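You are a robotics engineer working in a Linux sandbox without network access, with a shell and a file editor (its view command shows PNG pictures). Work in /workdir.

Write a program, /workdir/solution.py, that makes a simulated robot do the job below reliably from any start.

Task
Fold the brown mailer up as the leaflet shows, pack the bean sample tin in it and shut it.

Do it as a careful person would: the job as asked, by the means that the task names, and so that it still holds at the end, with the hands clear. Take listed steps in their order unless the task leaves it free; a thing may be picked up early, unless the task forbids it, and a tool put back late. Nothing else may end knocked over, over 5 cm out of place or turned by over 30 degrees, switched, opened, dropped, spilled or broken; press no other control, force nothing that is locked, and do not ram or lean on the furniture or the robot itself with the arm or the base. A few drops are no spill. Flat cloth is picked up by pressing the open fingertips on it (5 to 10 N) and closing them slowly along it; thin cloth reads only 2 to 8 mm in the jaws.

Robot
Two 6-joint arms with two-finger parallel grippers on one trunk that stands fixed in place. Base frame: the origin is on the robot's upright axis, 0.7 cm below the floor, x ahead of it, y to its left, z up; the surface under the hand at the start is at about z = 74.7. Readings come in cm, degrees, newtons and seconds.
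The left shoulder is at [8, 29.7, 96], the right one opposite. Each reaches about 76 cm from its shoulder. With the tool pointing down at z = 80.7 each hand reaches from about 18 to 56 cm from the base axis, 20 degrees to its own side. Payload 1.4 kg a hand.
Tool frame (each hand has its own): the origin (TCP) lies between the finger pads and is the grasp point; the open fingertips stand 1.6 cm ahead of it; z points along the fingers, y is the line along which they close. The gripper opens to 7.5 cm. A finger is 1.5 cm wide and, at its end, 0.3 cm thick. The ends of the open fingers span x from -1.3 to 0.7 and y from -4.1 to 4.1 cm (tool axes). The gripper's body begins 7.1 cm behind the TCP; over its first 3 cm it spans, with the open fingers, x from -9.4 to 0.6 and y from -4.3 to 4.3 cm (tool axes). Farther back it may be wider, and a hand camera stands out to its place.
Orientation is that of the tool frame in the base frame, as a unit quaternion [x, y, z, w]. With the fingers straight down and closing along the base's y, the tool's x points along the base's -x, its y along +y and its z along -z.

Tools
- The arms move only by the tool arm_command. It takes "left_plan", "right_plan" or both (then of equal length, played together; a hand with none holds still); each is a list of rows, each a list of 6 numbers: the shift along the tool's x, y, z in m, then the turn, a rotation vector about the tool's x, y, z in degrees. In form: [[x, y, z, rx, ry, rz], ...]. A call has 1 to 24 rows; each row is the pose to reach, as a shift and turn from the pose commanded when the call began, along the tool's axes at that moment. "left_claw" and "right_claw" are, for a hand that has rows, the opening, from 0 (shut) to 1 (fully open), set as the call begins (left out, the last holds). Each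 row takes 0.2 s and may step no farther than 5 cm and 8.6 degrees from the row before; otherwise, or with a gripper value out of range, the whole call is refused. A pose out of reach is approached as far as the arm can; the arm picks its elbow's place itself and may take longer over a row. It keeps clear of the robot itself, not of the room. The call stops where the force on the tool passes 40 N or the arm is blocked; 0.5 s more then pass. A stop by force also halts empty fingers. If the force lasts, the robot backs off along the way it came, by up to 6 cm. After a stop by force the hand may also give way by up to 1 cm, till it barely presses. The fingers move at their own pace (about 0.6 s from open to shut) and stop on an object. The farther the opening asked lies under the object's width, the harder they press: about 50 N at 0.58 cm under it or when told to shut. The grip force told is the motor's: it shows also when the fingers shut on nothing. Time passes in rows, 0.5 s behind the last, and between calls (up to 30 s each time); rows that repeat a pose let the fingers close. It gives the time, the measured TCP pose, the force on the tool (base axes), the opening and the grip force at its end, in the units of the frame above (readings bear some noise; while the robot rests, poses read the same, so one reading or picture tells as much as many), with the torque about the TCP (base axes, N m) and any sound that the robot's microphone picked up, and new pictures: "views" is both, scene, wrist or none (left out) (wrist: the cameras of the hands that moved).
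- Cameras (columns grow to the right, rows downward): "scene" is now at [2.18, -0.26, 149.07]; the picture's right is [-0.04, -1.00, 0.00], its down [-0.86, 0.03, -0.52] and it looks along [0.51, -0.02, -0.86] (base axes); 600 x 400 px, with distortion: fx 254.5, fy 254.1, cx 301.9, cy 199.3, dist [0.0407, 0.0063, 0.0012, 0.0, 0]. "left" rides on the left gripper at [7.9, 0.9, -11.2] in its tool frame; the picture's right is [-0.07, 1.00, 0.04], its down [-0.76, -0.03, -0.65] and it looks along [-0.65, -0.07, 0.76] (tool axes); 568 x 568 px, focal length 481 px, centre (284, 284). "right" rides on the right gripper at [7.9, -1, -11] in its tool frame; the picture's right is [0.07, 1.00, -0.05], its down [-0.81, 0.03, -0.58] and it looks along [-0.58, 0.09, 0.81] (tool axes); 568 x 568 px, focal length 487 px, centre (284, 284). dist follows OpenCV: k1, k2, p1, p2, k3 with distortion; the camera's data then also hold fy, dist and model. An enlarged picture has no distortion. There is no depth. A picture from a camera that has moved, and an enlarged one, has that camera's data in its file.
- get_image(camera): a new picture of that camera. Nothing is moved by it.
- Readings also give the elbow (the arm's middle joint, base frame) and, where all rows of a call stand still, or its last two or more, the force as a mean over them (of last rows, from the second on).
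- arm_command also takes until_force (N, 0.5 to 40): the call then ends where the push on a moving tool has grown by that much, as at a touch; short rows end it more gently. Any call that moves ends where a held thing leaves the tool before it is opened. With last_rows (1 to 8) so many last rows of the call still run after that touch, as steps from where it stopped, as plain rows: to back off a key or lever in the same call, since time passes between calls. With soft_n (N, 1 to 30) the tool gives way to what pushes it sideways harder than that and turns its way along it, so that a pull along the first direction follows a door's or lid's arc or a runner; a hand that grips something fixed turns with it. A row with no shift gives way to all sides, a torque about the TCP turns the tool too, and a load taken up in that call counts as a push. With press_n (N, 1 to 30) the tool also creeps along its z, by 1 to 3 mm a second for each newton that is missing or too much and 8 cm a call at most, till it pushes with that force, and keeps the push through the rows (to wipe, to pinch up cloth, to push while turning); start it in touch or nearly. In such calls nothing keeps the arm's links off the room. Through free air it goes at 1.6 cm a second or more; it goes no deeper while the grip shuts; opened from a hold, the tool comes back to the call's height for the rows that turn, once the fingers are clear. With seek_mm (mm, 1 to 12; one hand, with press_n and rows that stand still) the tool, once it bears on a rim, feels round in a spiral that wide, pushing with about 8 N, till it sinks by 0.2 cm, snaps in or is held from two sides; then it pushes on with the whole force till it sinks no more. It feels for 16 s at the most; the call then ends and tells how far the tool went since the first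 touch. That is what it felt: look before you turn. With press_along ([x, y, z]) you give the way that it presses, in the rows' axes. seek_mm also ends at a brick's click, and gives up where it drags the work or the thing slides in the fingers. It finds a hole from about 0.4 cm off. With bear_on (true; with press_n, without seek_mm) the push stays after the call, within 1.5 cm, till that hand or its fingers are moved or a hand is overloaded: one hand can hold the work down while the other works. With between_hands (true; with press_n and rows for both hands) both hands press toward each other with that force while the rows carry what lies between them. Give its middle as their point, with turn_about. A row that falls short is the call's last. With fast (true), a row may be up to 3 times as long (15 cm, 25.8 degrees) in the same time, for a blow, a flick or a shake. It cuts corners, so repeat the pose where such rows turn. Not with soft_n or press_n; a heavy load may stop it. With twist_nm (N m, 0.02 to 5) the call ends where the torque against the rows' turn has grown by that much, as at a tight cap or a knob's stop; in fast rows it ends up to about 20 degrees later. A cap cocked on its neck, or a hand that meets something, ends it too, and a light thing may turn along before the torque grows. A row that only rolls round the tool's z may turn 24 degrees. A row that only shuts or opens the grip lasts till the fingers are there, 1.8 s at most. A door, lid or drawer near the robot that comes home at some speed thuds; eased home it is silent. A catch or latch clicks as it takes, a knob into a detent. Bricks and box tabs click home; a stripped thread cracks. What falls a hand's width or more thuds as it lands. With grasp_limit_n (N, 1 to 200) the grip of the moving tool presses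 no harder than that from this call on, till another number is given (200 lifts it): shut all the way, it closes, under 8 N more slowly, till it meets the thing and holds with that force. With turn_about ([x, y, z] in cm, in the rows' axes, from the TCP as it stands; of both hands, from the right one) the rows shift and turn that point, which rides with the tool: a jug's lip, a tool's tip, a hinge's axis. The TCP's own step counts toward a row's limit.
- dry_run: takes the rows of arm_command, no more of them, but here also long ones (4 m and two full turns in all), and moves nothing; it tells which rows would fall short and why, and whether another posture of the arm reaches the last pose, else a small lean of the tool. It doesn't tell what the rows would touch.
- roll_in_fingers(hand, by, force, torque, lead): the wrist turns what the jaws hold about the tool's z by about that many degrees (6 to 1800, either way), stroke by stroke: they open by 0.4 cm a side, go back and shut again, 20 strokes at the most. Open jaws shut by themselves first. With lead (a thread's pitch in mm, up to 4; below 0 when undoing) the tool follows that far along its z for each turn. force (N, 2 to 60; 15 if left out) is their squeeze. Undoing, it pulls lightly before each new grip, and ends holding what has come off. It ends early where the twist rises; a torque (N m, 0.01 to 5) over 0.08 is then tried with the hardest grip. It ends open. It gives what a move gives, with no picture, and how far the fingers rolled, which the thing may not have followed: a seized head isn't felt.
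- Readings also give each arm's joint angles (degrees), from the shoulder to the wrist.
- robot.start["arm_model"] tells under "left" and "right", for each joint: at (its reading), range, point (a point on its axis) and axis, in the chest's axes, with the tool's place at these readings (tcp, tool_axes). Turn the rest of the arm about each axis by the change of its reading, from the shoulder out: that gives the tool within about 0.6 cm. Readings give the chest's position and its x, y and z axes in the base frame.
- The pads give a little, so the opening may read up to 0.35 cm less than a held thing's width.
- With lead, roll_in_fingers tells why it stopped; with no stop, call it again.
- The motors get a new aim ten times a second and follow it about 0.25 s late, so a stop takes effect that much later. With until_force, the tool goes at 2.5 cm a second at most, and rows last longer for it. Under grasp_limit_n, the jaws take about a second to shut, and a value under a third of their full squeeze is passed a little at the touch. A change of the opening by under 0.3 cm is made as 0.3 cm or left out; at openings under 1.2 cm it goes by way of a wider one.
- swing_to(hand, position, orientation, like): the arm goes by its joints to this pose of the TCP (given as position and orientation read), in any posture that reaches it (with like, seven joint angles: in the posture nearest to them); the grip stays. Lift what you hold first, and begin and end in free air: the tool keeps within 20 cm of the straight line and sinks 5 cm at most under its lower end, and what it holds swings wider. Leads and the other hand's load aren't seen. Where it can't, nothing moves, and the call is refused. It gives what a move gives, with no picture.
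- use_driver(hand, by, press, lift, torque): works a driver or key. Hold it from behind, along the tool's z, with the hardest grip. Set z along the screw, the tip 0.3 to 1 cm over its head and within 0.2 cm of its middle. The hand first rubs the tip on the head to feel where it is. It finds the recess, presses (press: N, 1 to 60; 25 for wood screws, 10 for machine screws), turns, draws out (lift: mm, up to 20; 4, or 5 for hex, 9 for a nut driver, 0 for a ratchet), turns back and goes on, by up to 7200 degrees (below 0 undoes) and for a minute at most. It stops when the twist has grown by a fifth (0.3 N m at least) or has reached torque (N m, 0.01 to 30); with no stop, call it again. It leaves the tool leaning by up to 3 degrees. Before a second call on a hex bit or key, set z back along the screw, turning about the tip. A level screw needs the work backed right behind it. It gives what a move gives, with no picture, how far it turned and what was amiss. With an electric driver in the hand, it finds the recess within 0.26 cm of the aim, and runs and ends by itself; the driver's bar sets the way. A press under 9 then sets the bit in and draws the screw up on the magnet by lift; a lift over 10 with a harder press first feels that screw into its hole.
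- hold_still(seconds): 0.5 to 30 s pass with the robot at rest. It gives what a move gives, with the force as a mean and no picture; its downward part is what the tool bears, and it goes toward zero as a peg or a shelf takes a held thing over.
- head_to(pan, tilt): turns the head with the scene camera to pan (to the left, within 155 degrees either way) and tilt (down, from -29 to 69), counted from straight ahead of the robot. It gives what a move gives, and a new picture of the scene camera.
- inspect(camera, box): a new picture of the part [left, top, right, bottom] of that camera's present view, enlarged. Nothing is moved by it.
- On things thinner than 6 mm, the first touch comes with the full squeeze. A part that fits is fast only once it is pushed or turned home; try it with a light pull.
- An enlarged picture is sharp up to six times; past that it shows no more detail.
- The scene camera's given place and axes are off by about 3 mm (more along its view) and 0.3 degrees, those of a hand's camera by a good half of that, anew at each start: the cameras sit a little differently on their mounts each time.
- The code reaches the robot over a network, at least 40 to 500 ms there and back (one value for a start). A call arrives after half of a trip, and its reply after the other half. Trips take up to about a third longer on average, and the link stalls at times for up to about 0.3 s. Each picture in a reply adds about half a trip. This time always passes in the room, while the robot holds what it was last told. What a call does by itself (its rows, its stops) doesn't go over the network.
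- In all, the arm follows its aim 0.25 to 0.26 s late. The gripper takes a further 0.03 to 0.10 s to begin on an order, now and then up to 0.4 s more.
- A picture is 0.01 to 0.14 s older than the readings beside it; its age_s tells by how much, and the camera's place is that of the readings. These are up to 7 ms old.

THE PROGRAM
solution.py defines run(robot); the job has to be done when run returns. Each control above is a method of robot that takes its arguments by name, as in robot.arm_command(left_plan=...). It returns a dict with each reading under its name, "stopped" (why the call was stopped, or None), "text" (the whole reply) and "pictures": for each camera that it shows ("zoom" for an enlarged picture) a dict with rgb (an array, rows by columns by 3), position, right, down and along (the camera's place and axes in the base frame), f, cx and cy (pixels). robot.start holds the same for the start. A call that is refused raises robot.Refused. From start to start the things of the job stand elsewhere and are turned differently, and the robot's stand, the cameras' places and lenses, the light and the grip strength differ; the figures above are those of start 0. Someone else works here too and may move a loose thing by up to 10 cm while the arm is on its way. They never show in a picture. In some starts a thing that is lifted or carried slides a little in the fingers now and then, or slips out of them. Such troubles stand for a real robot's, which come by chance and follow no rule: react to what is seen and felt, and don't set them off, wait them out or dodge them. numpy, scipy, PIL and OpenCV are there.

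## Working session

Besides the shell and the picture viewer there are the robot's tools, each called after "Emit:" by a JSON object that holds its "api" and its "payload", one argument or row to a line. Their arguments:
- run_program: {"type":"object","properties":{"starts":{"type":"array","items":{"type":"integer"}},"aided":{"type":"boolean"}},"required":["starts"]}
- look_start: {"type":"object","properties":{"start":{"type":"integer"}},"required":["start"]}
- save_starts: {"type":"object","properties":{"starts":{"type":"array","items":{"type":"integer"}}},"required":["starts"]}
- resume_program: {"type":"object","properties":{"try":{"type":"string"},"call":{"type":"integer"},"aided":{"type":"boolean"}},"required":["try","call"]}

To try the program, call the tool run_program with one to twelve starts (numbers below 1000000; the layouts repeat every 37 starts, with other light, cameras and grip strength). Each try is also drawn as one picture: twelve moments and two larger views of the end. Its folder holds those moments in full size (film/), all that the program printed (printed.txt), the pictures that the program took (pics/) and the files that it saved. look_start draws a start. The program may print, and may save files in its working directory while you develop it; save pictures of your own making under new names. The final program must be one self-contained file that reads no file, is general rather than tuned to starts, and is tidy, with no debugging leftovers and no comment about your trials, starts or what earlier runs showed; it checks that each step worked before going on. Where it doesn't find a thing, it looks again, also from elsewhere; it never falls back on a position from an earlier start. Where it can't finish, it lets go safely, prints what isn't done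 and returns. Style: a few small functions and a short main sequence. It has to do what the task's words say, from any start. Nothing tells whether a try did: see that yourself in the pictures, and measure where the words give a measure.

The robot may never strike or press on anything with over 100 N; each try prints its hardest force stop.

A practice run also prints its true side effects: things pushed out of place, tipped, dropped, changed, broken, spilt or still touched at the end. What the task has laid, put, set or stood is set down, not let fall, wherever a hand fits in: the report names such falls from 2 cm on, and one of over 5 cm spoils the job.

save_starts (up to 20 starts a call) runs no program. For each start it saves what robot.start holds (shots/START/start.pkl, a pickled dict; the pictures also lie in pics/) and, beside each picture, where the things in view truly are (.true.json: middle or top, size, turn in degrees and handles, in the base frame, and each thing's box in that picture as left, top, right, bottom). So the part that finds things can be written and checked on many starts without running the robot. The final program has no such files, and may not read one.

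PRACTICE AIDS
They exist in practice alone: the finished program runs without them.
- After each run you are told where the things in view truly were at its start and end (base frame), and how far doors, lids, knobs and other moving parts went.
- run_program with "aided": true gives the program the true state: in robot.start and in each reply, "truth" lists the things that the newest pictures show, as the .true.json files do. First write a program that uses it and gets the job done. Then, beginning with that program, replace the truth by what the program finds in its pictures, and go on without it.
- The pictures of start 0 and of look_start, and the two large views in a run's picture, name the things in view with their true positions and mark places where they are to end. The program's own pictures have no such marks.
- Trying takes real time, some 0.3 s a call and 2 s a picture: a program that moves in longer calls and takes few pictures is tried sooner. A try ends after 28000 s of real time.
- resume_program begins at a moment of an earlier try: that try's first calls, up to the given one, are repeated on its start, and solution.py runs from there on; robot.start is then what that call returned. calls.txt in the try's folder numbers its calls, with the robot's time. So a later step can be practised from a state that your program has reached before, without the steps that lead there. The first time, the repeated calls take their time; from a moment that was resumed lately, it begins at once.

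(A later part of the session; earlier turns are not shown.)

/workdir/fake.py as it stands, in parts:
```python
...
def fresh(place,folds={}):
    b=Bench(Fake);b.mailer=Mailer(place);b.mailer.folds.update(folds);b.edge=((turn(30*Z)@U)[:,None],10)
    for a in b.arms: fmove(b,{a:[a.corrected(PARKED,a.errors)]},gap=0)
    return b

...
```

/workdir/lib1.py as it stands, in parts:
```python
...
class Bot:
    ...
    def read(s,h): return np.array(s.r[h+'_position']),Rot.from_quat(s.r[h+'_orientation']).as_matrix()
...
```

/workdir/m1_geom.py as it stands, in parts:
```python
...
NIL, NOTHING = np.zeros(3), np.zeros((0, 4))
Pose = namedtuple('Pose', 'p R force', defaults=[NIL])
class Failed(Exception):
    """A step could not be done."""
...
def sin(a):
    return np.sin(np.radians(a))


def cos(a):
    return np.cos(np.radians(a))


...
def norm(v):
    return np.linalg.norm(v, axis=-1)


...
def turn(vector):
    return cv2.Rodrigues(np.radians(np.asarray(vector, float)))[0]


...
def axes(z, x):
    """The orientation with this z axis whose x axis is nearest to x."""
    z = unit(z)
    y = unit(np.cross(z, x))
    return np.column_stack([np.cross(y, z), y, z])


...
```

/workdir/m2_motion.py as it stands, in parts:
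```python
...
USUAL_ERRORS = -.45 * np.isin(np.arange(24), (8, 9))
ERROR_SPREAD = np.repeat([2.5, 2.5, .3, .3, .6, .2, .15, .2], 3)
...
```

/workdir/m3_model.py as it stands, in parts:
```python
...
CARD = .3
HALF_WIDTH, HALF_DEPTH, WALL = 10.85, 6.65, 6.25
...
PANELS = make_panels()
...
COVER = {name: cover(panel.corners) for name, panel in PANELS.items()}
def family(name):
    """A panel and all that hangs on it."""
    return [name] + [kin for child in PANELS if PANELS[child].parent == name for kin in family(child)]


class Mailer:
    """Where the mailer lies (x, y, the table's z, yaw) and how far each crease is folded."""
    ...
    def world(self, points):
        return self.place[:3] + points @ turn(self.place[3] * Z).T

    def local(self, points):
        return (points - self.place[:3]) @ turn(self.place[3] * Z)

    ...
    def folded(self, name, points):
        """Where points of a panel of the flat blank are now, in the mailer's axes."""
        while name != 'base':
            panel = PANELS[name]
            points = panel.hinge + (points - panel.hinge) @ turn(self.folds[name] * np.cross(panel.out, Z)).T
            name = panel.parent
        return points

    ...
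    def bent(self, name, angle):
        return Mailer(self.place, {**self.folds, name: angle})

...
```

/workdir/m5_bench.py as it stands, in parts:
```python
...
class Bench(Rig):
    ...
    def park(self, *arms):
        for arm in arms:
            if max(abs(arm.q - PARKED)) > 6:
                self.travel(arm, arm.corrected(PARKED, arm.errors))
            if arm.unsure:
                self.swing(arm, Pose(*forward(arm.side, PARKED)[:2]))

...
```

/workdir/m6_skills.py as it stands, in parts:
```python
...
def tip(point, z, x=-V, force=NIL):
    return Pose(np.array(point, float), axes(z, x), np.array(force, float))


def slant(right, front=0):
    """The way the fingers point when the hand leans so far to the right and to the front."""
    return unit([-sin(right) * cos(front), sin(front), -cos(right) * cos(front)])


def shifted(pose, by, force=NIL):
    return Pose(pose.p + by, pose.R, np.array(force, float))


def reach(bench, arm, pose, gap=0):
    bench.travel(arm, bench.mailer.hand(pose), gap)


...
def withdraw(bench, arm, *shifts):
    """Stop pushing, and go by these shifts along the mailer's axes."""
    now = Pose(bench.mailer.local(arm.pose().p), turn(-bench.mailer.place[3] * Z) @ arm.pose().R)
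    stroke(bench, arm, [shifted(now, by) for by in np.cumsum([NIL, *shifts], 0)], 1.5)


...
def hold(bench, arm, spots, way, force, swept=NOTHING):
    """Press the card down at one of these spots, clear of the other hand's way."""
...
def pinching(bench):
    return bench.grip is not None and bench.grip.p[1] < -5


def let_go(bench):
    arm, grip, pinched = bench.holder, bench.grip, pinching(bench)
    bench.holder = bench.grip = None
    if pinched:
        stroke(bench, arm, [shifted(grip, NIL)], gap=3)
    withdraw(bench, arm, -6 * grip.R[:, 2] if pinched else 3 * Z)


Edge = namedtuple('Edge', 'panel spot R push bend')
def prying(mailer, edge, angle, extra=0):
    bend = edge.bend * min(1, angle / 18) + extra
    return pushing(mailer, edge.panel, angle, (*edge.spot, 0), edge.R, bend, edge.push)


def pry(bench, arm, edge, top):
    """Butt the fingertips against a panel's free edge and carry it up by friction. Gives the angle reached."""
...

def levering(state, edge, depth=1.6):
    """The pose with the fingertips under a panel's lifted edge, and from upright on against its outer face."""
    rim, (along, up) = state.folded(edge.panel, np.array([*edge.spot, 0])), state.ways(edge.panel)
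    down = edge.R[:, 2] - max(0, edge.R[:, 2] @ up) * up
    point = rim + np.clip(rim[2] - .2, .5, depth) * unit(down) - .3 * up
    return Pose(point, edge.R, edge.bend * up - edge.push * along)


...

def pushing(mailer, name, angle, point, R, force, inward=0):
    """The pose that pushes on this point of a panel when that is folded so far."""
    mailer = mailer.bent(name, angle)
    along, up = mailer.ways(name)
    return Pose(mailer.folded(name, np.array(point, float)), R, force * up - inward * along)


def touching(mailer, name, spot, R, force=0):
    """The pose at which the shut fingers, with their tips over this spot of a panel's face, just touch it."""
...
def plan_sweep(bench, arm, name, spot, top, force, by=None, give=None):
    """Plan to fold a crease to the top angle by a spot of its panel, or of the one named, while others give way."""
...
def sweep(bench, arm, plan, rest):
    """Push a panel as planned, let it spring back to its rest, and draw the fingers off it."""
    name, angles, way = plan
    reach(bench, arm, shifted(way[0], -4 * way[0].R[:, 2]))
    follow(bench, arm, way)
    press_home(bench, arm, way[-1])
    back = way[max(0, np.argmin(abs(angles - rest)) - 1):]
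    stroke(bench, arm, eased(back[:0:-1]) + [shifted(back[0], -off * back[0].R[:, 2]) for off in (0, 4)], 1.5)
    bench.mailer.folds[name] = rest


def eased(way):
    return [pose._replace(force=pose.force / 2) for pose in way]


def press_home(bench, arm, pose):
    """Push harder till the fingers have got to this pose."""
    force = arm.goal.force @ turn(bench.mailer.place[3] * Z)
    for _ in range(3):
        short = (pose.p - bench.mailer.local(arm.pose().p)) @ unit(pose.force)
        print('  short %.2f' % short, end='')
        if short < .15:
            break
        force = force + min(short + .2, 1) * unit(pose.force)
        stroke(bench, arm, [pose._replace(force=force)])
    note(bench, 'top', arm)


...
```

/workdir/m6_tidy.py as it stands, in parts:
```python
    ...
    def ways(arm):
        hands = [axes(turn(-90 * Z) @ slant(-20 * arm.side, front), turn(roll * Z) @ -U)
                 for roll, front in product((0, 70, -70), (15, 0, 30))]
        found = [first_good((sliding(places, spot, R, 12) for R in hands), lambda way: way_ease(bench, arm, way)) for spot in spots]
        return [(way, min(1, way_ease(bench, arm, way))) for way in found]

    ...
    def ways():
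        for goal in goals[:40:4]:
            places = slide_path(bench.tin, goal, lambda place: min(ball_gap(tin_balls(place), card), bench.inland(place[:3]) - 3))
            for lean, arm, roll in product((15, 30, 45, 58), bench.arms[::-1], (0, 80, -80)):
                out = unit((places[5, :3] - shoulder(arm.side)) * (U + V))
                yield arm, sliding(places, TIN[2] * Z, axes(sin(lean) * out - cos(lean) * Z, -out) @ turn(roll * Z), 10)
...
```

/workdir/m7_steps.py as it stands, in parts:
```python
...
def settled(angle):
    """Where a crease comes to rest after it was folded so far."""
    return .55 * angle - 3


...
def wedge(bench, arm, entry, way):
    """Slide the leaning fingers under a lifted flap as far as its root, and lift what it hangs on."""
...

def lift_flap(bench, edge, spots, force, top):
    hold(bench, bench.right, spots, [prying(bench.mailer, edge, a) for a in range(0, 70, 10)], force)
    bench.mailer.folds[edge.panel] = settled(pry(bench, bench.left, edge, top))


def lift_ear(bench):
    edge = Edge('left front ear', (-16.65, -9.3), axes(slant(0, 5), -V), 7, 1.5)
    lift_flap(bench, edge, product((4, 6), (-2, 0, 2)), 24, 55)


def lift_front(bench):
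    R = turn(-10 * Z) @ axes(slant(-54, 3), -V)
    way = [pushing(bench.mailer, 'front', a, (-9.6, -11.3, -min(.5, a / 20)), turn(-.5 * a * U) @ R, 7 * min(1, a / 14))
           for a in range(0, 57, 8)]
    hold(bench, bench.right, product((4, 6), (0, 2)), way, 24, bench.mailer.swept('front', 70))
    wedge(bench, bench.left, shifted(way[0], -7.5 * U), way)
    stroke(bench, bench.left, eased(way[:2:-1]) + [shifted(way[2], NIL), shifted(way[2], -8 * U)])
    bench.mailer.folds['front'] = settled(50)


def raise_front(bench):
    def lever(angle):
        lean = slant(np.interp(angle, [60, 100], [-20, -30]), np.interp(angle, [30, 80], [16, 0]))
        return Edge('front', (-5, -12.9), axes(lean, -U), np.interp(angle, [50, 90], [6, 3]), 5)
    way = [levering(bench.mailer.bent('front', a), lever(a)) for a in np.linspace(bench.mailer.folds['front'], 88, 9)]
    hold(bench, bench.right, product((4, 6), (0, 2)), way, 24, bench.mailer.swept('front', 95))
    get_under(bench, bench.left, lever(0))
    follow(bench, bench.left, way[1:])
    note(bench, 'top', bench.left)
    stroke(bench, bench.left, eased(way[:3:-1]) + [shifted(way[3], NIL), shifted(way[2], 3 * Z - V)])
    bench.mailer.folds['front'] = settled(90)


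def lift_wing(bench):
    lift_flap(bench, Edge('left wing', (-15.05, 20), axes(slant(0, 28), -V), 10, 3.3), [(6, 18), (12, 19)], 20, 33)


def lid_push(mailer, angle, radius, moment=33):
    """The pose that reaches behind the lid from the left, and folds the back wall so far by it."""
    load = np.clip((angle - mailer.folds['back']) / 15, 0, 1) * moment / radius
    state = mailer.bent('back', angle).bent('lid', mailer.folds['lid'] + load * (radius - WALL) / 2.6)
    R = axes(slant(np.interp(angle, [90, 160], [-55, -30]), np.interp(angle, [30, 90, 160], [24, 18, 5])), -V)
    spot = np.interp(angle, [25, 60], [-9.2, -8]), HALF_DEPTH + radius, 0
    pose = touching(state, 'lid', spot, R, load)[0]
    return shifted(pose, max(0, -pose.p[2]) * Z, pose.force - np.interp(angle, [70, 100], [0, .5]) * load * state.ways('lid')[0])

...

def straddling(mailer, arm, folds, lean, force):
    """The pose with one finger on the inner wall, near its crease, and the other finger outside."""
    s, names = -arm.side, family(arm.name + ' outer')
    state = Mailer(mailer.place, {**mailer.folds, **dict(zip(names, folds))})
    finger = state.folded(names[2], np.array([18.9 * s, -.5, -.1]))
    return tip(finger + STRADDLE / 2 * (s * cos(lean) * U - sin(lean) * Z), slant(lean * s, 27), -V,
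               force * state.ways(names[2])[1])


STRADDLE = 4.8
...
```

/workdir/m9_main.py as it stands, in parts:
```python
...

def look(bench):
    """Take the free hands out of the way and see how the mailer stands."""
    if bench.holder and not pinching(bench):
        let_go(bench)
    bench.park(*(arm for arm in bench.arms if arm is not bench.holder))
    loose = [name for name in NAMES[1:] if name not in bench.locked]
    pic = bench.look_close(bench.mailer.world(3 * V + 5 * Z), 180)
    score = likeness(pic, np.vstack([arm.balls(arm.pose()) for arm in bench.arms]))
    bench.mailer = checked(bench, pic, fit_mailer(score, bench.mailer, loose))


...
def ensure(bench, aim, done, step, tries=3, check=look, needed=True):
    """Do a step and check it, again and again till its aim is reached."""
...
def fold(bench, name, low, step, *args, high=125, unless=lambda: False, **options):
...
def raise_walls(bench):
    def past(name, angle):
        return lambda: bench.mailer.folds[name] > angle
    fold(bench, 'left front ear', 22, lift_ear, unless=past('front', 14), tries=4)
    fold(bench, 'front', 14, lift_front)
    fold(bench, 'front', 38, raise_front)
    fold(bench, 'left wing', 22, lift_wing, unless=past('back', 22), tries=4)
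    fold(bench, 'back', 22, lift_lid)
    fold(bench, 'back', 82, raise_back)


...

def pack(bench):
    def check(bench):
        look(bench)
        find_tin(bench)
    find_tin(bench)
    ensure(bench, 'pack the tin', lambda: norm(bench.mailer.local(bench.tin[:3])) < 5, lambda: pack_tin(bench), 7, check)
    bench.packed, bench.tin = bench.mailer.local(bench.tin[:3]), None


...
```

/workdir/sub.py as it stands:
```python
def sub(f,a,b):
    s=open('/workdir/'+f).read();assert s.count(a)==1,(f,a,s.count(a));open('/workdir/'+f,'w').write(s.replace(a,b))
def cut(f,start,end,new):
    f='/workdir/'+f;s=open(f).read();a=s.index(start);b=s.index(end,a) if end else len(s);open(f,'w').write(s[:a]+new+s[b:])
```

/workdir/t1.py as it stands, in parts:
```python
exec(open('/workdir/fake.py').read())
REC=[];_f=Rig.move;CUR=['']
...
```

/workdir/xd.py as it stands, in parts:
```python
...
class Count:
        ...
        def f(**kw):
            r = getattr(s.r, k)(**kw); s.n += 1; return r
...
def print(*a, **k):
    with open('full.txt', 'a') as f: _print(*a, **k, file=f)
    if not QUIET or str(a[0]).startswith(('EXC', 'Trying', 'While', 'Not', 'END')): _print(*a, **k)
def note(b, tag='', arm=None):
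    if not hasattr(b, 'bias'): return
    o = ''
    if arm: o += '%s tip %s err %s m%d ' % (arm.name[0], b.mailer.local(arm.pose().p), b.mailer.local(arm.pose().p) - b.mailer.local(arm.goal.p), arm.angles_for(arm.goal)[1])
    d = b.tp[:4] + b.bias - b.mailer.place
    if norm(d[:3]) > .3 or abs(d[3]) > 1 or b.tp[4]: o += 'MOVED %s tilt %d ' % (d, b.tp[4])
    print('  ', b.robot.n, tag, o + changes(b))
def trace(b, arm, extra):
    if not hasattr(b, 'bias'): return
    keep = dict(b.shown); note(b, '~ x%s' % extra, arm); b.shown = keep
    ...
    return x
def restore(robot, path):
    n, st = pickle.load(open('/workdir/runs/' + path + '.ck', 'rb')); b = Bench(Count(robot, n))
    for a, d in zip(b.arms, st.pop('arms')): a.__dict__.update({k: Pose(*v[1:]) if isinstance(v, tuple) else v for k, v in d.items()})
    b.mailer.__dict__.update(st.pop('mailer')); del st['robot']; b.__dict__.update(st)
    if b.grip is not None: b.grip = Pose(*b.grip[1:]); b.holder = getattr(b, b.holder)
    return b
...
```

```bash
cd /workdir && cat > e.py <<'E'
from sub import *
# follow: restart from where the fingers are
cut('m6_skills.py','def eased(way)',None,'''def eased(way):
    return [pose._replace(force=pose.force / 2) for pose in way]


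def follow(bench, arm, way, watched=U + V + Z):
    """Go through poses one by one, and push harder or softer wherever the fingers trail or run ahead."""
    extra = NIL
    for pose in way:
        arm.goal = arm.pose()._replace(force=arm.goal.force)
        stroke(bench, arm, [shifted(pose, NIL, pose.force + extra)], .7)
        miss = (pose.p - bench.mailer.local(arm.pose().p)) * watched
        extra = np.clip(extra + .9 * np.clip(miss, -1.2, 1.2), -3.5, 3.5)
        trace(bench, arm, extra)
        if norm(miss) > 2.8:
            raise Failed(f'the {arm.name} hand strayed from its way')
''')
sub('m6_skills.py','''    follow(bench, arm, way)
    press_home(bench, arm, way[-1])
''','''    follow(bench, arm, way + way[-1:])
    note(bench, 'top', arm)
''')
cut('m6_skills.py','def levering(','def pushing(','')
sub('m6_skills.py','''        stroke(bench, arm, [shifted(grip, NIL)], gap=3)
    withdraw(bench, arm, -6 * grip.R[:, 2] if pinched else 3 * Z)''','''        bench.mailer.folds['front'] = 90 if 'front' in bench.locked else 48
        grip = front_grip(arm, max(60, bench.mailer.folds['front']))
        stroke(bench, arm, [shifted(grip, NIL, -6 * Z)])
        stroke(bench, arm, [shifted(grip, NIL)], gap=4)
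    withdraw(bench, arm, -6 * grip.R[:, 2] if pinched else 3 * Z)''')
cut('m7_steps.py','def lift_flap(','def straddling(','''def lift_ear(bench):
    edge = Edge('left front ear', (-16.65, -9.3), axes(slant(0, 5), -V), 7, 1.5)
    hold(bench, bench.right, product((2, 4, 6), (-2, 0, 2)), [prying(bench.mailer, edge, a) for a in range(0, 70, 10)], 24)
    bench.mailer.folds[edge.panel] = settled(pry(bench, bench.left, edge, 55))


def lift_front(bench):
    R = turn(-10 * Z) @ axes(slant(-54, 3), -V)
    way = [pushing(bench.mailer, 'front', a, (-9.6, -11.3, -min(.5, a / 20)), turn(-.5 * min(a, 56) * U) @ R, 7 * min(1, a / 14))
           for a in (*range(0, 65, 8), 64)]
    hold(bench, bench.right, product((0, 2), (0, 2)), way, 24, bench.mailer.swept('front', 75))
    wedge(bench, bench.left, shifted(way[0], -7.5 * U), way)
    stroke(bench, bench.left, eased(way[:2:-1]) + [shifted(way[2], NIL), shifted(way[2], -8 * U)])
    bench.mailer.folds['front'] = settled(70)


def front_grip(arm, angle, along=6, lean=30):
    """The pose that pinches the front wall and holds it at this angle, and the mailer down by it."""
    R = turn((90 - angle) * U)
    return Pose(R @ [-along * arm.side, 0, 3] - HALF_DEPTH * V, R @ axes(slant(-lean * arm.side), -arm.side * U), -16 * Z)


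def take_front(bench, arm, *where):
    """Close the fingers on the front wall, as it leans."""
    rest = bench.mailer.folds['front']
    angle = np.clip(rest + 15, 55, 90)
    grip = shifted(front_grip(arm, angle, *where), NIL)
    start = shifted(grip, max(0, WALL * sin(angle - rest) - 1.2) * turn((90 - angle) * U) @ -V)
    reach(bench, arm, shifted(start, -5 * grip.R[:, 2]), 5)
    stroke(bench, arm, [start])
    note(bench, 'around', arm)
    stroke(bench, arm, [grip] * 5, gap=0, grasp_limit_n=200)
    note(bench, 'pinched %.2f' % arm.gap, arm)
    if not .1 < arm.gap < .6:
        raise Failed('the front wall is not in the fingers')


def tipped(pose, pivot, by, force=NIL):
    return Pose(pivot + (pose.p - pivot) @ turn(by).T, turn(by) @ pose.R, turn(by) @ force)


def crease_back(bench):
    """Hold the back wall flat and tilt the base up by the front wall, so that afterwards the lid stays lifted."""
    mailer, arm, where = bench.mailer, bench.left, (4, 42)
    tilts = np.arange(0, 73, 12)
    way = [tipped(front_grip(arm, 58 - tilt / 3, *where), HALF_DEPTH * V, -tilt * U, min(2.4, tilt / 5) * Z) for tilt in tilts]
    card = Pose(np.vstack([mailer.folded(name, COVER[name]) for name in set(PANELS) - set(family('back'))]), np.eye(3))
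    swept = np.vstack([mailer.world(tipped(card, HALF_DEPTH * V, -tilt * U).p) for tilt in (40, 60, 78)])
    hold(bench, bench.right, product((6, 8.5), (9, 10)), way, 18, np.insert(swept, 3, CARD, 1))
    take_front(bench, arm, *where)
    follow(bench, arm, way[1:])
    note(bench, 'top', arm)
    stroke(bench, arm, [shifted(pose, NIL) for pose in way[:2:-1]], 2)
    let_go(bench)
    mailer.folds['back'] = 27
    withdraw(bench, bench.right, 8 * Z + 6 * U)
    bench.park(bench.right)
    stroke(bench, arm, [shifted(pose, NIL) for pose in way[2::-1]], 2)
    stroke(bench, arm, [shifted(front_grip(arm, angle, *where), NIL, -8 * Z) for angle in (58, 75, 90, 75, 58)])
    stroke(bench, arm, way[:1], gap=4)
    withdraw(bench, arm, -6 * way[0].R[:, 2])
    mailer.folds['front'] = settled(90)


def lid_push(mailer, angle):
    """The pose that reaches behind the lid from the left, and folds the back wall so far by it."""
    rest = mailer.folds['back']
    load = 2.7 * np.clip((angle - rest) / (10 + .8 * rest), 0, 1)
    state = mailer.bent('back', angle).bent('lid', mailer.folds['lid'] + 2.5 * load)
    R = axes(slant(np.interp(angle, [90, 160], [-58, -30]), np.interp(angle, [20, 70], [20, 4])), -V)
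    spot = -8.3, HALF_DEPTH + 12.5, 0
    pose, off = touching(state, 'lid', spot, R, load)
    along, up = state.ways('lid')
    behind = max(0, touching(state.bent('left wing', 0), 'left wing', spot, R)[1] - off - .35 * load)
    pose = shifted(pose, -behind * up, pose.force - np.interp(angle, [40, 70], [0, .5]) * load * along)
    return shifted(pose, max(0, .5 - pose.p[2]) * Z, pose.force)


def raise_back(bench):
    mailer, top = bench.mailer, 138
    way = [lid_push(mailer, a) for a in (top, *np.arange(top, mailer.folds['back'] - 19, -10))][::-1]
    hold(bench, bench.right, [(15, 0), (16.5, 0), (19, 0)], way, 26, mailer.swept('back', 155))
    reach(bench, bench.left, shifted(way[0], -8 * U))
    follow(bench, bench.left, way)
    note(bench, 'top', bench.left)
    mailer.folds['back'] = 76
    back = [lid_push(mailer, a) for a in np.linspace(top, 56, 9)]
    stroke(bench, bench.left, eased(back) + [shifted(back[-1], -10 * U)], 1.5)


# ---------------------------------------------------------------- ears and side walls

def pinch_front(bench, arm):
    """Hold the front wall upright, and the mailer down by it."""
    take_front(bench, arm)
    stroke(bench, arm, [front_grip(arm, 90)])
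    bench.holder, bench.grip, bench.mailer.folds['front'] = arm, front_grip(arm, 90), 90
    note(bench, 'upright', arm)


def fold_ear(bench, arm, wall):
    name, spot = f'{arm.name} {wall} ear', (-14.5 * arm.side, 9.1 if wall == 'back' else -9.6, 0)
    sweep(bench, arm, plan_sweep(bench, arm, name, spot, 150, 2.2), 82)


def raise_side(bench, arm):
    """Tip the mailer up by its front wall, put the fingers under the side's flap, and fold that up."""
    s, mailer, holder, (outer, _, inner) = -arm.side, bench.mailer, bench.holder, family(arm.name + ' outer')
    R = axes(slant(52 * s, 15), -V)
    way = [touching(mailer.bent(outer, wall).bent(inner, mailer.folds[inner] + 8), inner, (21 * s, -2, 0), R, 1.9)[0]
           for wall in np.linspace(16, 86, 8)]
    reach(bench, arm, shifted(way[0], 6 * s * U + Z))
    bench.grip = shifted(tipped(bench.grip, bench.grip.p, -8 * s * V), 3 * Z, Z)
    stroke(bench, arm, [shifted(way[0], 6 * s * U), shifted(way[0], NIL)], .7)
    note(bench, 'under', arm)
    bench.grip = front_grip(holder, 80)
    stroke(bench, arm, way[:1], .5)
    note(bench, 'lowered', arm)
    follow(bench, arm, way[1:])
    note(bench, 'top', arm)
    stroke(bench, arm, [shifted(pose, NIL) for pose in way[:1:-1]] + [shifted(way[1], 5 * s * U)], 1.5)
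    mailer.folds.update({outer: settled(86), 'front': 80})


''')
cut('m7_steps.py','def straddling(',None,'''STRADDLE = 5


def straddling(mailer, arm, folds, lean, force):
    """The pose with one finger on the inner wall, near its crease, and the other finger outside."""
    s, names = -arm.side, family(arm.name + ' outer')
    state = Mailer(mailer.place, {**mailer.folds, **dict(zip(names, folds))})
    finger = state.folded(names[2], np.array([19.3 * s, -2.5, -.1]))
    return tip(finger + STRADDLE / 2 * (s * cos(lean) * U - sin(lean) * Z), slant(lean * s, 27), -V,
               force * state.ways(names[2])[1])


def roll_side(bench, arm):
    """Stand the outer wall up, roll the inner wall over the ears, and squeeze the two together."""
    s, mailer, names = -arm.side, bench.mailer, family(arm.name + ' outer')
    rest, strip, flap = (mailer.folds[name] for name in names)
    way = [straddling(mailer, arm, (wall, strip + 2, flap), 50, np.interp(wall, [rest, 90], [0, 2.5]))
           for wall in np.linspace(max(32, rest - 10), 90, 8)]
    over = [shifted(straddling(mailer, arm, (90, top, flap + 15), lean, 0), NIL, -force * (s * cos(dip) * U + sin(dip) * Z))
            for top, lean, dip, force in ((25, 48, 42, 10), (60, 42, 65, 11), (90, 30, 88, 11))]
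    down = tip((10.2 * s, -2.5, 1.6), slant(0, 35), -V, -2 * s * U - 5 * Z)
    reach(bench, arm, shifted(way[0], 5 * s * U), STRADDLE)
    stroke(bench, arm, way)
    note(bench, 'up', arm)
    bench.grip = front_grip(bench.holder, 91)
    for pose in over:
        stroke(bench, arm, [pose], .3)
        note(bench, 'over', arm)
    for _ in range(3):
        stroke(bench, arm, [down], .4, gap=2.8, grasp_limit_n=200)
        note(bench, 'down %.2f' % arm.gap, arm)
        stroke(bench, arm, [shifted(down, .3 * s * U)] * 4, gap=0)
        note(bench, 'shut %.2f' % arm.gap, arm)
        if .55 < arm.gap < 1.1:
            mailer.folds.update(dict.fromkeys(names, 90))
            return seat_side(bench, arm, shifted(down, .3 * s * U))
    raise Failed('the side walls are not between the fingers')


def seat_side(bench, arm, squeeze):
    """While one hand keeps the side's walls together, press on their top with the other till the tabs click."""
    other = bench.holder
    pose = tip((-10.3 * arm.side, 2, WALL + CARD), slant(22 * arm.side, 5), -arm.side * U)
    bench.locked.add('front')
    let_go(bench)
    reach(bench, other, shifted(pose, 2.5 * Z))
    stroke(bench, arm, [squeeze], gap=0, grasp_limit_n=8)
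    stroke(bench, other, [pose, shifted(pose, NIL, -25 * Z)])
    note(bench, 'seat %.2f' % arm.gap, other)
    stroke(bench, arm, [squeeze] * 3, gap=3, grasp_limit_n=200)
    note(bench, 'opened', other)
    withdraw(bench, other, 3 * Z, 2 * Z + 5 * arm.side * U)
    withdraw(bench, arm, -7 * squeeze.R[:, 2])
''')
cut('m9_main.py','def look(bench)','    loose = ','''def look(bench):
    """Take the free hands out of the way and see how the mailer stands."""
    bench.park(*(arm for arm in bench.arms if arm is not bench.holder))
    if bench.holder and not pinching(bench):
        let_go(bench)
        bench.park(*bench.arms)
''')
cut('m9_main.py',"    fold(bench, 'front', 14",'def pack(bench)','''    fold(bench, 'front', 27, lift_front)
    fold(bench, 'back', 18, crease_back)
    fold(bench, 'back', 68, raise_back)


def fold_side(bench, arm):
    outer, top, inner = family(arm.name + ' outer')
    ensure(bench, 'hold the front wall upright', lambda: pinching(bench), lambda: pinch_front(bench, bench.other(arm)))
    fold(bench, arm.name + ' back ear', 62, fold_ear, arm, 'back')
    fold(bench, arm.name + ' front ear', 62, fold_ear, arm, 'front')
    fold(bench, outer, 32, raise_side, arm)
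    fold(bench, outer, 80, roll_side, arm, tries=1)
    bench.locked |= {'front', 'back', arm.name + ' front ear', arm.name + ' back ear', outer, top, inner}
    bench.mailer.folds.update(dict.fromkeys(bench.locked, 90))


''')
sub('xd.py','''def restore(robot, path):
''','''def restore(robot, *paths):
    def off(path):
        st = pickle.load(open('/workdir/runs/' + path + '.ck', 'rb'))[1]['reply']
        return sum(norm(np.subtract(st[k + '_position'], robot.start[k + '_position'])) for k in ('left', 'right')) + abs(st['t'] - robot.start['t']) / 5
    path = min(paths, key=off); print('from', path, off(path))
''')
sub('ft','${3:-bias}','${3:-bias\\|^from}')
E
python3 e.py; cat > t3.py <<'E'
# commanded-pose check of the whole sequence with random arm errors: t3.py seed n [first] [last] ; V=1 all warnings
exec(open('/workdir/fake.py').read())
import io,contextlib
rng=np.random.default_rng(int(sys.argv[1]))
_tf=take_front
def take_front(b,arm,*w):
    try:_tf(b,arm,*w)
    except Failed as e:
        if 'fingers' not in str(e):raise
    arm.gap=.3
_st=stroke
def stroke(b,arm,poses,*a,**k):
    _st(b,arm,poses,*a,**k)
    if k.get('gap')==0 and abs(abs(poses[0].p[0])-10.5)<.1:arm.gap=.85
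for it in range(int(sys.argv[2])):
    pl=(rng.uniform(39.3,42.7),[15,-5,8,0][it%4],rng.uniform(73.2,75),rng.uniform(-94,-86))
    b=fresh(pl);L,R=b.arms
    for a in b.arms: a.errors=USUAL_ERRORS+ERROR_SPREAD*rng.normal(size=24)*np.r_[.25,.3,.35,.7,.7,.7,np.ones(18)]
    print('==',np.array(pl))
    side=lambda a,o:[(pinch_front,o),(fold_ear,a,'back'),(fold_ear,a,'front'),(raise_side,a),(roll_side,a)]
    for f,*a in [(lift_ear,),(lift_front,),(crease_back,),(raise_back,),*side(R,L),*side(L,R),(fold_wing,R),(fold_wing,L),(lower_lid,),(tuck_in,),(press_lid,)][:int((sys.argv+[99])[3])]:
        o=io.StringIO()
        with contextlib.redirect_stdout(o):
            try:
                f(b,*a)
                b.park(*[x for x in b.arms if x is not b.holder])
                if b.holder and not pinching(b): let_go(b);b.park(*b.arms)
            except Failed as e: print('! FAILED',e)
        w=[m for m in re.findall(r'ARMS \S+|LIMIT \w+ \S+ m\S+|MOUNT \S+|FAILED.*',o.getvalue()) if m[0]=='F' or float(m.split()[-1].lstrip('m'))<1]
        if os.environ.get('V'): w=re.sub(' +',' ',o.getvalue().replace("'",''))
        if w: print(f.__name__,a[0].name if a else '',w,end='' if os.environ.get('V') else '\n')
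E
V=1 python3 t3.py 1 2 14
```

```text
== [ 41.   15.   74.9 -92.8]
lift_ear   hold [ 4. -2.] [-0.3 0.2 -1. ] [ 0.4 -0.9 -0.3] -24 1.0
lift_front   hold [2. 0.] [-0.5 -0.2 -0.9] [ 0.9 -0.1 -0.5] -19 -0.1
 ! [(lift_front, 37)] LIMIT right 35/36 m5 [ 46. 73. 36. 50. 63. -36.]
 ! [(wedge, 20)] l:left front ear -1.4 (2/3 ball 6)
 ! [(wedge, 23)] l:left front ear -1.4 (0/1 ball 10)
 ! [(wedge, 23)] l:left front ear -1.2 (0/1 ball 10)
 ! [(wedge, 23)] TABLE 0.8 l:left front ear -0.9 (0/1 ball 10)
 ! [(wedge, 23)] TABLE 0.8 l:left front ear -0.4 (0/1 ball 10)
 ! [(wedge, 23)] TABLE 0.7 l:left front ear 0.0 (0/1 ball 10)
 ! [(wedge, 23)] TABLE 0.6 l:left front ear 0.5 (0/1 ball 10)
 ! [(wedge, 23)] LIMIT left 0/1 m5 [-12. 60. 86. 83. 38. -29.] TABLE 0.4
 ! [(wedge, 23)] TABLE 0.8
 ! [(wedge, 23)] TABLE 0.8
 ! [(lift_front, 39)] TABLE 0.4 l:left front ear -1.2 (6/9 ball 46)
 ! [] LIMIT right 1/2 m4 [ 45. 68. 35. 54. 64. -34.]
crease_back   hold [8.5 9. ] [-0.7 -0.2 -0.7] [ 0.7 -0.2 -0.7] -18 0.5
 ! [(take_front, 55)] LIMIT left 48/49 m4 [ -8. -6. 171. -7. 40. -107.]
 ! [(take_front, 56)] LIMIT left 0/1 m4 [ 4. 14. 171. -41. 48. -90.]
 ! [(take_front, 58)] l:front 0.2 (0/5 ball 19)
 ! [(crease_back, 77)] LIMIT left 0/1 m2 [ 4. 43. 63. 86. 46. -91.]
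 ! [(crease_back, 79)] LIMIT left 0/4 m-1 [ 4. 43. 64. 89. 47. -90.]
 ! [(crease_back, 84)] l:front 0.4 (2/3 ball 15) l:left front ear 0.5 (2/3 ball 36)
 ! [(crease_back, 85)] l:front 0.4 (0/5 ball 19) l:left front ear 0.4 (1/5 ball 38)
 ! [(crease_back, 86)] l:front 0.1 (0/1 ball 19) l:left front ear 0.5 (0/1 ball 40)
 ! [(crease_back, 87)] l:front 0.1 (0/2 ball 19) l:left front ear 0.5 (0/2 ball 40)
raise_back   hold [19. 0.] [-0.3 0.2 -1. ] [-0. -1. -0.2] -26 1.0
! FAILED the left hand finds no free way
pinch_front left  ! [(take_front, 58)] l:front 0.3 (0/5 ball 19)
fold_ear right  plan right back ear [99. 99. 3.9 1. 0.6 0.4 0.3 0.2 0.1 0. 0.1 0. 0.8] [(60, 0, -60), (60, 0, -60), (45, 0, -60)]
 ! [(fold_ear, 129)] TABLE -1.4
 ! [(fold_ear, 129)] TABLE -3.4 l:front 0.4 (0/1 ball 6)
 ! [(fold_ear, 129)] TABLE -0.7 r:right back ear 0.4 (0/1 ball 6) l:front 0.4 (0/1 ball 6)
 ! [(fold_ear, 129)] l:front 0.4 (0/1 ball 6)
 ! [(fold_ear, 129)] l:front 0.4 (0/1 ball 6)
 ! [(fold_ear, 129)] l:front 0.4 (0/1 ball 6)
 ! [(fold_ear, 129)] l:front 0.4 (0/1 ball 6)
 ! [(fold_ear, 129)] l:front 0.4 (0/1 ball 6)
 ! [(fold_ear, 129)] l:front 0.4 (0/1 ball 6)
 ! [(fold_ear, 129)] l:front 0.4 (0/1 ball 6)
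 ! [(fold_ear, 129)] l:front 0.4 (0/1 ball 6)
 ! [(fold_ear, 129)] l:front 0.4 (0/1 ball 6)
 ! [(fold_ear, 129)] l:front 0.4 (0/1 ball 6)
 ! [(fold_ear, 129)] l:front 0.4 (0/1 ball 6)
 ! [(fold_ear, 129)] l:front 0.4 (0/1 ball 6)
 ! [(fold_ear, 129)] l:front 0.4 (0/8 ball 6)
fold_ear right  plan right front ear [0.7 0.6 0.5 0.4 0.3 0.2 0.3 0.4 0.4 0.4 0.2 0.3 1. ] [(45, 30, -120), (45, 30, -120), (45, -15, -100)]
 ! [(fold_ear, 129)] l:front 0.4 (0/1 ball 6)
 ! [(fold_ear, 129)] l:front 0.4 (0/1 ball 6)
 ! [(fold_ear, 129)] l:front 0.4 (0/1 ball 6)
 ! [(fold_ear, 129)] l:front 0.4 (0/1 ball 6)
 ! [(fold_ear, 129)] r:right front ear 0.4 (0/1 ball 6) l:front 0.4 (0/1 ball 6)
 ! [(fold_ear, 129)] r:right front ear -0.2 (0/1 ball 6) l:front 0.4 (0/1 ball 6)
 ! [(fold_ear, 129)] r:right front ear -0.4 (0/1 ball 6) l:front 0.4 (0/1 ball 6)
 ! [(fold_ear, 129)] l:front 0.4 (0/1 ball 6)
 ! [(fold_ear, 129)] l:front 0.4 (0/1 ball 6)
 ! [(fold_ear, 129)] l:front 0.4 (0/1 ball 6)
 ! [(fold_ear, 129)] l:front 0.4 (0/1 ball 6)
 ! [(fold_ear, 129)] l:front 0.4 (0/1 ball 6)
 ! [(fold_ear, 129)] l:front 0.4 (0/1 ball 6)
 ! [(fold_ear, 129)] l:front 0.4 (0/1 ball 6)
 ! [(fold_ear, 129)] r:right front ear -0.4 (5/8 ball 44) l:front 0.4 (0/8 ball 6)
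raise_side right  ! [(raise_side, 143)] l:front 0.1 (0/1 ball 6)
 ! [(raise_side, 145)] l:front 0.1 (0/1 ball 6)
 ! [(raise_side, 145)] l:front 0.1 (0/1 ball 6)
 ! [(raise_side, 145)] l:front 0.1 (0/1 ball 6)
 ! [(raise_side, 145)] l:front 0.1 (0/1 ball 6)
 ! [(raise_side, 145)] l:front 0.1 (0/1 ball 6)
 ! [(raise_side, 145)] l:front 0.1 (0/1 ball 6)
 ! [(raise_side, 145)] l:front 0.1 (0/1 ball 6)
 ! [(raise_side, 147)] l:front 0.1 (0/7 ball 6)
roll_side right  ! [(roll_side, 173)] r:right inner -1.0 (1/8 ball 4) l:front 0.4 (0/8 ball 6)
 ! [(roll_side, 177)] r:right inner -1.2 (0/1 ball 26) l:front 0.1 (0/1 ball 19)
 ! [(roll_side, 177)] r:right inner -1.0 (0/1 ball 22) l:front 0.1 (0/1 ball 19)
 ! [(roll_side, 177)] r:right inner -0.1 (0/1 ball 22) l:front 0.1 (0/1 ball 19)
 ! [(roll_side, 180)] r:right front ear 0.5 (0/1 ball 19) l:front 0.6 (0/1 ball 19)
 ! [(roll_side, 182)] r:right front ear -0.6 (0/4 ball 19) l:front 0.1 (0/4 ball 19)
 ! [(seat_side, 195)] l:front 0.3 (0/1 ball 6)
 ! [(seat_side, 196)] ARMS -2.8
 ! [(seat_side, 197)] ARMS -2.1 r:front 0.0 (0/1 ball 9) r:right outer -0.5 (0/1 ball 19) r:right top -0.4 (0/1 ball 19) r:right inner -0.4 (0/1 ball 6) r:right front ear -0.5 (0/1 ball 19)
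 ! [(seat_side, 198)] ARMS -2.8
 ! [(seat_side, 200)] ARMS -2.5 r:front -0.0 (0/3 ball 9)
 ! [(seat_side, 202)] ARMS -2.5
 ! [(seat_side, 203)] ARMS -1.2 r:front -0.1 (0/2 ball 9)
pinch_front right  ! [(take_front, 58)] r:front 0.3 (0/5 ball 19)
 ! [(pinch_front, 122)] r:front 0.4 (0/1 ball 19)
fold_ear left  plan left back ear [99. 99. 5.6 1.5 0.7 0.4 0.3 0.2 0.1 0. 0. 0. 0.6] [(60, 15, 40), (60, 15, 40), (60, 15, 40)]
 ! [(fold_ear, 129)] TABLE -2.2
 ! [(fold_ear, 129)] TABLE -4.2 r:front 0.4 (0/1 ball 19)
 ! [(fold_ear, 129)] TABLE -1.5 l:left back ear 0.4 (0/1 ball 19) r:front 0.4 (0/1 ball 19)
 ! [(fold_ear, 129)] TABLE 0.2 r:front 0.4 (0/1 ball 19)
 ! [(fold_ear, 129)] r:front 0.4 (0/1 ball 19)
 ! [(fold_ear, 129)] r:front 0.4 (0/1 ball 19)
 ! [(fold_ear, 129)] r:front 0.4 (0/1 ball 19)
 ! [(fold_ear, 129)] r:front 0.4 (0/1 ball 19)
 ! [(fold_ear, 129)] r:front 0.4 (0/1 ball 19)
 ! [(fold_ear, 129)] r:front 0.4 (0/1 ball 19)
 ! [(fold_ear, 129)] r:front 0.4 (0/1 ball 19)
 ! [(fold_ear, 129)] r:front 0.4 (0/1 ball 19)
 ! [(fold_ear, 129)] r:front 0.4 (0/1 ball 19)
 ! [(fold_ear, 129)] r:front 0.4 (0/1 ball 19)
 ! [(fold_ear, 129)] r:front 0.4 (0/1 ball 19)
 ! [(fold_ear, 129)] r:front 0.4 (0/8 ball 19)
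fold_ear left  plan left front ear [0.3 0.3 0.2 0.2 0.2 0.2 0.3 0.2 0.3 0.3 0.9] [(30, 30, -40), (30, 30, -40), (30, -15, -60)]
 ! [(fold_ear, 129)] r:front 0.4 (0/1 ball 19)
 ! [(fold_ear, 129)] r:front 0.4 (0/1 ball 19)
 ! [(fold_ear, 129)] r:front 0.4 (0/1 ball 19)
 ! [(fold_ear, 129)] r:front 0.4 (0/1 ball 19)
 ! [(fold_ear, 129)] l:left front ear 0.4 (0/1 ball 19) r:front 0.4 (0/1 ball 19)
 ! [(fold_ear, 129)] l:left front ear -0.3 (0/1 ball 6) r:front 0.4 (0/1 ball 19)
 ! [(fold_ear, 129)] l:left front ear -0.0 (0/1 ball 7) r:front 0.4 (0/1 ball 19)
 ! [(fold_ear, 129)] r:front 0.4 (0/1 ball 19)
 ! [(fold_ear, 129)] l:left front ear 0.5 (0/1 ball 8) r:front 0.4 (0/1 ball 19)
 ! [(fold_ear, 129)] l:left front ear 0.4 (0/1 ball 8) r:front 0.4 (0/1 ball 19)
 ! [(fold_ear, 129)] r:front 0.4 (0/1 ball 19)
 ! [(fold_ear, 129)] r:front 0.4 (0/1 ball 19)
 ! [(fold_ear, 129)] l:left front ear -0.3 (4/8 ball 46) r:front 0.4 (0/8 ball 19)
raise_side left  ! [(raise_side, 143)] r:front 0.1 (0/1 ball 19)
 ! [(raise_side, 145)] r:front 0.1 (0/1 ball 19)
 ! [(raise_side, 145)] r:front 0.1 (0/1 ball 19)
 ! [(raise_side, 145)] r:front 0.1 (0/1 ball 19)
 ! [(raise_side, 145)] r:front 0.1 (0/1 ball 19)
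 ! [(raise_side, 145)] r:front 0.1 (0/1 ball 19)
 ! [(raise_side, 145)] r:front 0.1 (0/1 ball 19)
 ! [(raise_side, 145)] r:front 0.1 (0/1 ball 19)
 ! [(raise_side, 147)] r:front 0.1 (0/7 ball 19)
roll_side left  ! [(roll_side, 173)] l:left inner -1.0 (1/8 ball 17) r:front 0.4 (0/8 ball 19)
 ! [(roll_side, 177)] l:left inner -1.2 (0/1 ball 28) r:front 0.1 (0/1 ball 6)
 ! [(roll_side, 177)] l:left inner -1.0 (0/1 ball 9) r:front 0.1 (0/1 ball 6)
 ! [(roll_side, 177)] l:left inner -0.1 (0/1 ball 9) r:front 0.1 (0/1 ball 6)
 ! [(roll_side, 180)] l:left front ear 0.5 (0/1 ball 6) r:front 0.6 (0/1 ball 6)
 ! [(roll_side, 182)] l:left front ear -0.6 (0/4 ball 6) r:front 0.1 (0/4 ball 6)
 ! [(seat_side, 195)] r:front 0.3 (0/1 ball 19)
! FAILED the right hand finds no free way
== [ 40.   -5.   74.6 -92.5]
lift_ear   hold [ 2. -2.] [-0.3 0.2 -1. ] [-0. -1. -0.2] -24 1.0
lift_front   hold [0. 0.] [-0.3 -0.2 -1. ] [ 0. -1. 0.2] -24 1.0
 ! [(wedge, 20)] l:left front ear -1.4 (2/3 ball 6)
 ! [(wedge, 23)] l:left front ear -1.4 (0/1 ball 10)
 ! [(wedge, 23)] l:left front ear -1.2 (0/1 ball 10)
 ! [(wedge, 23)] TABLE 0.8 l:left front ear -0.9 (0/1 ball 10)
 ! [(wedge, 23)] TABLE 0.8 l:left front ear -0.4 (0/1 ball 10)
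 ! [(wedge, 23)] TABLE 0.7 l:left front ear 0.0 (0/1 ball 10)
 ! [(wedge, 23)] TABLE 0.6 l:left front ear 0.5 (0/1 ball 10)
 ! [(wedge, 23)] TABLE 0.4
 ! [(wedge, 23)] TABLE 0.8
 ! [(wedge, 23)] TABLE 0.8
 ! [(lift_front, 39)] TABLE 0.4 l:left front ear -1.2 (6/9 ball 46)
crease_back   hold [ 6. 10.] [-0.3 -0.2 -1. ] [ 1. -0. -0.3] -18 1.0
 ! [(take_front, 58)] l:front 0.2 (0/5 ball 19)
 ! [(crease_back, 82)] LIMIT right 1/2 m4 [ 14. 52. 48. 84. 77. -72.]
 ! [(crease_back, 84)] l:front 0.4 (2/3 ball 15) l:left front ear 0.5 (2/3 ball 36)
 ! [(crease_back, 85)] l:front 0.4 (0/5 ball 19) l:left front ear 0.4 (1/5 ball 38)
 ! [(crease_back, 86)] l:front 0.1 (0/1 ball 19) l:left front ear 0.5 (0/1 ball 40)
 ! [(crease_back, 87)] l:front 0.1 (0/2 ball 19) l:left front ear 0.5 (0/2 ball 40)
raise_back   hold [16.5 0. ] [-0.5 0.4 -0.8] [-0.6 -0.8 -0.1] -26 1.0
 ! [(raise_back, 108)] MOUNT 1.3
 ! [(raise_back, 109)] TABLE 0.8
 ! [(raise_back, 110)] TABLE 0.8 l:left wing -1.0 (0/1 ball 26)
 ! [(raise_back, 110)] l:left wing -1.2 (0/1 ball 26)
 ! [(raise_back, 110)] LIMIT left 0/1 m2 [12. 85. 28. 28. 41. 36.] l:left wing -1.0 (0/1 ball 27)
 ! [(raise_back, 110)] LIMIT left 0/1 m4 [12. 77. 35. 35. 38. 33.] l:left wing -0.8 (0/1 ball 7)
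 ! [(raise_back, 114)] LIMIT left 9/10 m0 [ 1. 86. 17. 64. 34. 12.] l:left wing -1.3 (4/10 ball 3)
 ! [] LIMIT left 0/36 m0 [-0. 83. 15. 65. 37. 13.]
pinch_front left  ! [(take_front, 58)] l:front 0.3 (0/5 ball 19)
fold_ear right  plan right back ear [1.8 1.2 0.7 0.4 0.3 0.3 0.3 0.2 0.2 0.2 0.1 0.2 0.7] [(45, 0, -20), (45, 0, 0), (45, 30, 0)]
 ! [(fold_ear, 129)] l:front 0.4 (0/1 ball 6)
 ! [(fold_ear, 129)] l:front 0.4 (0/1 ball 6)
 ! [(fold_ear, 129)] l:front 0.4 (0/1 ball 6)
 ! [(fold_ear, 129)] l:front 0.4 (0/1 ball 6)
 ! [(fold_ear, 129)] l:front 0.4 (0/1 ball 6)
 ! [(fold_ear, 129)] l:front 0.4 (0/1 ball 6)
 ! [(fold_ear, 129)] l:front 0.4 (0/1 ball 6)
 ! [(fold_ear, 129)] l:front 0.4 (0/1 ball 6)
 ! [(fold_ear, 129)] l:front 0.4 (0/1 ball 6)
 ! [(fold_ear, 129)] l:front 0.4 (0/1 ball 6)
 ! [(fold_ear, 129)] l:front 0.4 (0/1 ball 6)
 ! [(fold_ear, 129)] l:front 0.4 (0/1 ball 6)
 ! [(fold_ear, 129)] l:front 0.4 (0/1 ball 6)
 ! [(fold_ear, 129)] l:front 0.4 (0/1 ball 6)
 ! [(fold_ear, 129)] l:front 0.4 (0/8 ball 6)
fold_ear right  plan right front ear [1.2 0.8 0.5 0.4 0.4 0.3 0.3 0.3 0.3 0.3 0.5 1.6 1.7] [(15, 15, 60), (30, 15, 40), (30, 0, 40)]
 ! [(fold_ear, 129)] l:front 0.4 (0/1 ball 6)
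 ! [(fold_ear, 129)] l:front 0.4 (0/1 ball 6)
 ! [(fold_ear, 129)] l:front 0.4 (0/1 ball 6)
 ! [(fold_ear, 129)] l:front 0.4 (0/1 ball 6)
 ! [(fold_ear, 129)] l:front 0.4 (0/1 ball 6)
 ! [(fold_ear, 129)] l:front 0.4 (0/1 ball 6)
 ! [(fold_ear, 129)] l:front 0.4 (0/1 ball 6)
 ! [(fold_ear, 129)] l:front 0.4 (0/1 ball 6)
 ! [(fold_ear, 129)] l:front 0.4 (0/1 ball 6)
 ! [(fold_ear, 129)] l:front 0.4 (0/1 ball 6)
 ! [(fold_ear, 129)] l:front 0.4 (0/1 ball 6)
 ! [(fold_ear, 129)] l:front 0.4 (0/1 ball 6)
 ! [(fold_ear, 129)] l:front 0.4 (0/1 ball 6)
 ! [(fold_ear, 129)] l:front 0.4 (0/1 ball 6)
 ! [(fold_ear, 129)] l:front 0.4 (0/8 ball 6)
raise_side right  ! [(raise_side, 143)] l:front 0.1 (0/1 ball 6)
 ! [(raise_side, 145)] l:front 0.1 (0/1 ball 6)
 ! [(raise_side, 145)] l:front 0.1 (0/1 ball 6)
 ! [(raise_side, 145)] l:front 0.1 (0/1 ball 6)
 ! [(raise_side, 145)] l:front 0.1 (0/1 ball 6)
 ! [(raise_side, 145)] l:front 0.1 (0/1 ball 6)
 ! [(raise_side, 145)] l:front 0.1 (0/1 ball 6)
 ! [(raise_side, 145)] l:front 0.1 (0/1 ball 6)
 ! [(raise_side, 147)] l:front 0.1 (0/7 ball 6)
roll_side right  ! [(roll_side, 173)] r:right inner -1.0 (1/8 ball 4) l:front 0.4 (0/8 ball 6)
 ! [(roll_side, 177)] r:right inner -1.2 (0/1 ball 26) l:front 0.1 (0/1 ball 19)
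 ! [(roll_side, 177)] r:right inner -1.0 (0/1 ball 22) l:front 0.1 (0/1 ball 19)
 ! [(roll_side, 177)] r:right inner -0.1 (0/1 ball 22) l:front 0.1 (0/1 ball 19)
 ! [(roll_side, 180)] r:right front ear 0.5 (0/1 ball 19) l:front 0.6 (0/1 ball 19)
 ! [(roll_side, 182)] r:right front ear -0.6 (0/4 ball 19) l:front 0.1 (0/4 ball 19)
 ! [(seat_side, 195)] l:front 0.3 (0/1 ball 6)
! FAILED the left hand finds no free way
pinch_front right  ! [(take_front, 55)] r:front -0.0 (0/1 ball 9)
 ! [(take_front, 55)] r:front 0.6 (0/16 ball 6)
 ! [(take_front, 58)] r:front 0.3 (0/5 ball 19)
 ! [(pinch_front, 122)] r:front 0.4 (0/1 ball 19)
fold_ear left  plan left back ear [1.9 1.3 0.7 0.5 0.4 0.4 0.5 0.4 0.3 0.2 0.4 0.5 0.5] [(60, 0, 60), (60, 15, 60), (45, 30, 120)]
 ! [(fold_ear, 129)] r:front 0.4 (0/1 ball 19)
 ! [(fold_ear, 129)] r:front 0.4 (0/1 ball 19)
 ! [(fold_ear, 129)] r:front 0.4 (0/1 ball 19)
 ! [(fold_ear, 129)] r:front 0.4 (0/1 ball 19)
 ! [(fold_ear, 129)] r:front 0.4 (0/1 ball 19)
 ! [(fold_ear, 129)] r:front 0.4 (0/1 ball 19)
 ! [(fold_ear, 129)] r:front 0.4 (0/1 ball 19)
 ! [(fold_ear, 129)] r:front 0.4 (0/1 ball 19)
 ! [(fold_ear, 129)] r:front 0.4 (0/1 ball 19)
 ! [(fold_ear, 129)] r:front 0.4 (0/1 ball 19)
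 ! [(fold_ear, 129)] r:front 0.4 (0/1 ball 19)
 ! [(fold_ear, 129)] r:front 0.4 (0/1 ball 19)
 ! [(fold_ear, 129)] r:front 0.4 (0/1 ball 19)
 ! [(fold_ear, 129)] r:front 0.4 (0/1 ball 19)
 ! [(fold_ear, 129)] r:front 0.4 (0/8 ball 19)
fold_ear left  plan left front ear [0.5 0.3 0.3 0.2 0.3 0.4 0.4 0.7 0.6 0.6 1.4] [(45, 30, 120), (45, 30, 120), (30, 0, 80)]
 ! [(fold_ear, 129)] r:front 0.4 (0/1 ball 19)
 ! [(fold_ear, 129)] r:front 0.4 (0/1 ball 19)
 ! [(fold_ear, 129)] r:front 0.4 (0/1 ball 19)
 ! [(fold_ear, 129)] r:front 0.4 (0/1 ball 19)
 ! [(fold_ear, 129)] l:left front ear 0.4 (0/1 ball 19) r:front 0.4 (0/1 ball 19)
 ! [(fold_ear, 129)] l:left front ear -0.0 (0/1 ball 19) r:front 0.4 (0/1 ball 19)
 ! [(fold_ear, 129)] l:left front ear 0.0 (0/1 ball 19) r:front 0.4 (0/1 ball 19)
 ! [(fold_ear, 129)] r:front 0.4 (0/1 ball 19)
 ! [(fold_ear, 129)] r:front 0.4 (0/1 ball 19)
 ! [(fold_ear, 129)] r:front 0.4 (0/1 ball 19)
 ! [(fold_ear, 129)] r:front 0.4 (0/1 ball 19)
 ! [(fold_ear, 129)] r:front 0.4 (0/1 ball 19)
 ! [(fold_ear, 129)] l:left front ear -0.0 (5/8 ball 9) r:front 0.4 (0/8 ball 19)
raise_side left  ! [(raise_side, 143)] r:front 0.1 (0/1 ball 19)
 ! [(raise_side, 145)] r:front 0.1 (0/1 ball 19)
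 ! [(raise_side, 145)] r:front 0.1 (0/1 ball 19)
 ! [(raise_side, 145)] r:front 0.1 (0/1 ball 19)
 ! [(raise_side, 145)] r:front 0.1 (0/1 ball 19)
 ! [(raise_side, 145)] r:front 0.1 (0/1 ball 19)
 ! [(raise_side, 145)] r:front 0.1 (0/1 ball 19)
 ! [(raise_side, 145)] r:front 0.1 (0/1 ball 19)
 ! [(raise_side, 147)] r:front 0.1 (0/7 ball 19)
roll_side left  ! [(roll_side, 173)] l:left inner -1.0 (1/8 ball 17) r:front 0.4 (0/8 ball 19)
 ! [(roll_side, 177)] l:left inner -1.2 (0/1 ball 28) r:front 0.1 (0/1 ball 6)
 ! [(roll_side, 177)] l:left inner -1.0 (0/1 ball 9) r:front 0.1 (0/1 ball 6)
 ! [(roll_side, 177)] l:left inner -0.1 (0/1 ball 9) r:front 0.1 (0/1 ball 6)
 ! [(roll_side, 180)] l:left front ear 0.5 (0/1 ball 6) r:front 0.6 (0/1 ball 6)
 ! [(roll_side, 182)] l:left front ear -0.6 (0/4 ball 6) r:front 0.1 (0/4 ball 6)
 ! [(seat_side, 195)] r:front 0.3 (0/1 ball 19)
! FAILED the right hand finds no free way
```

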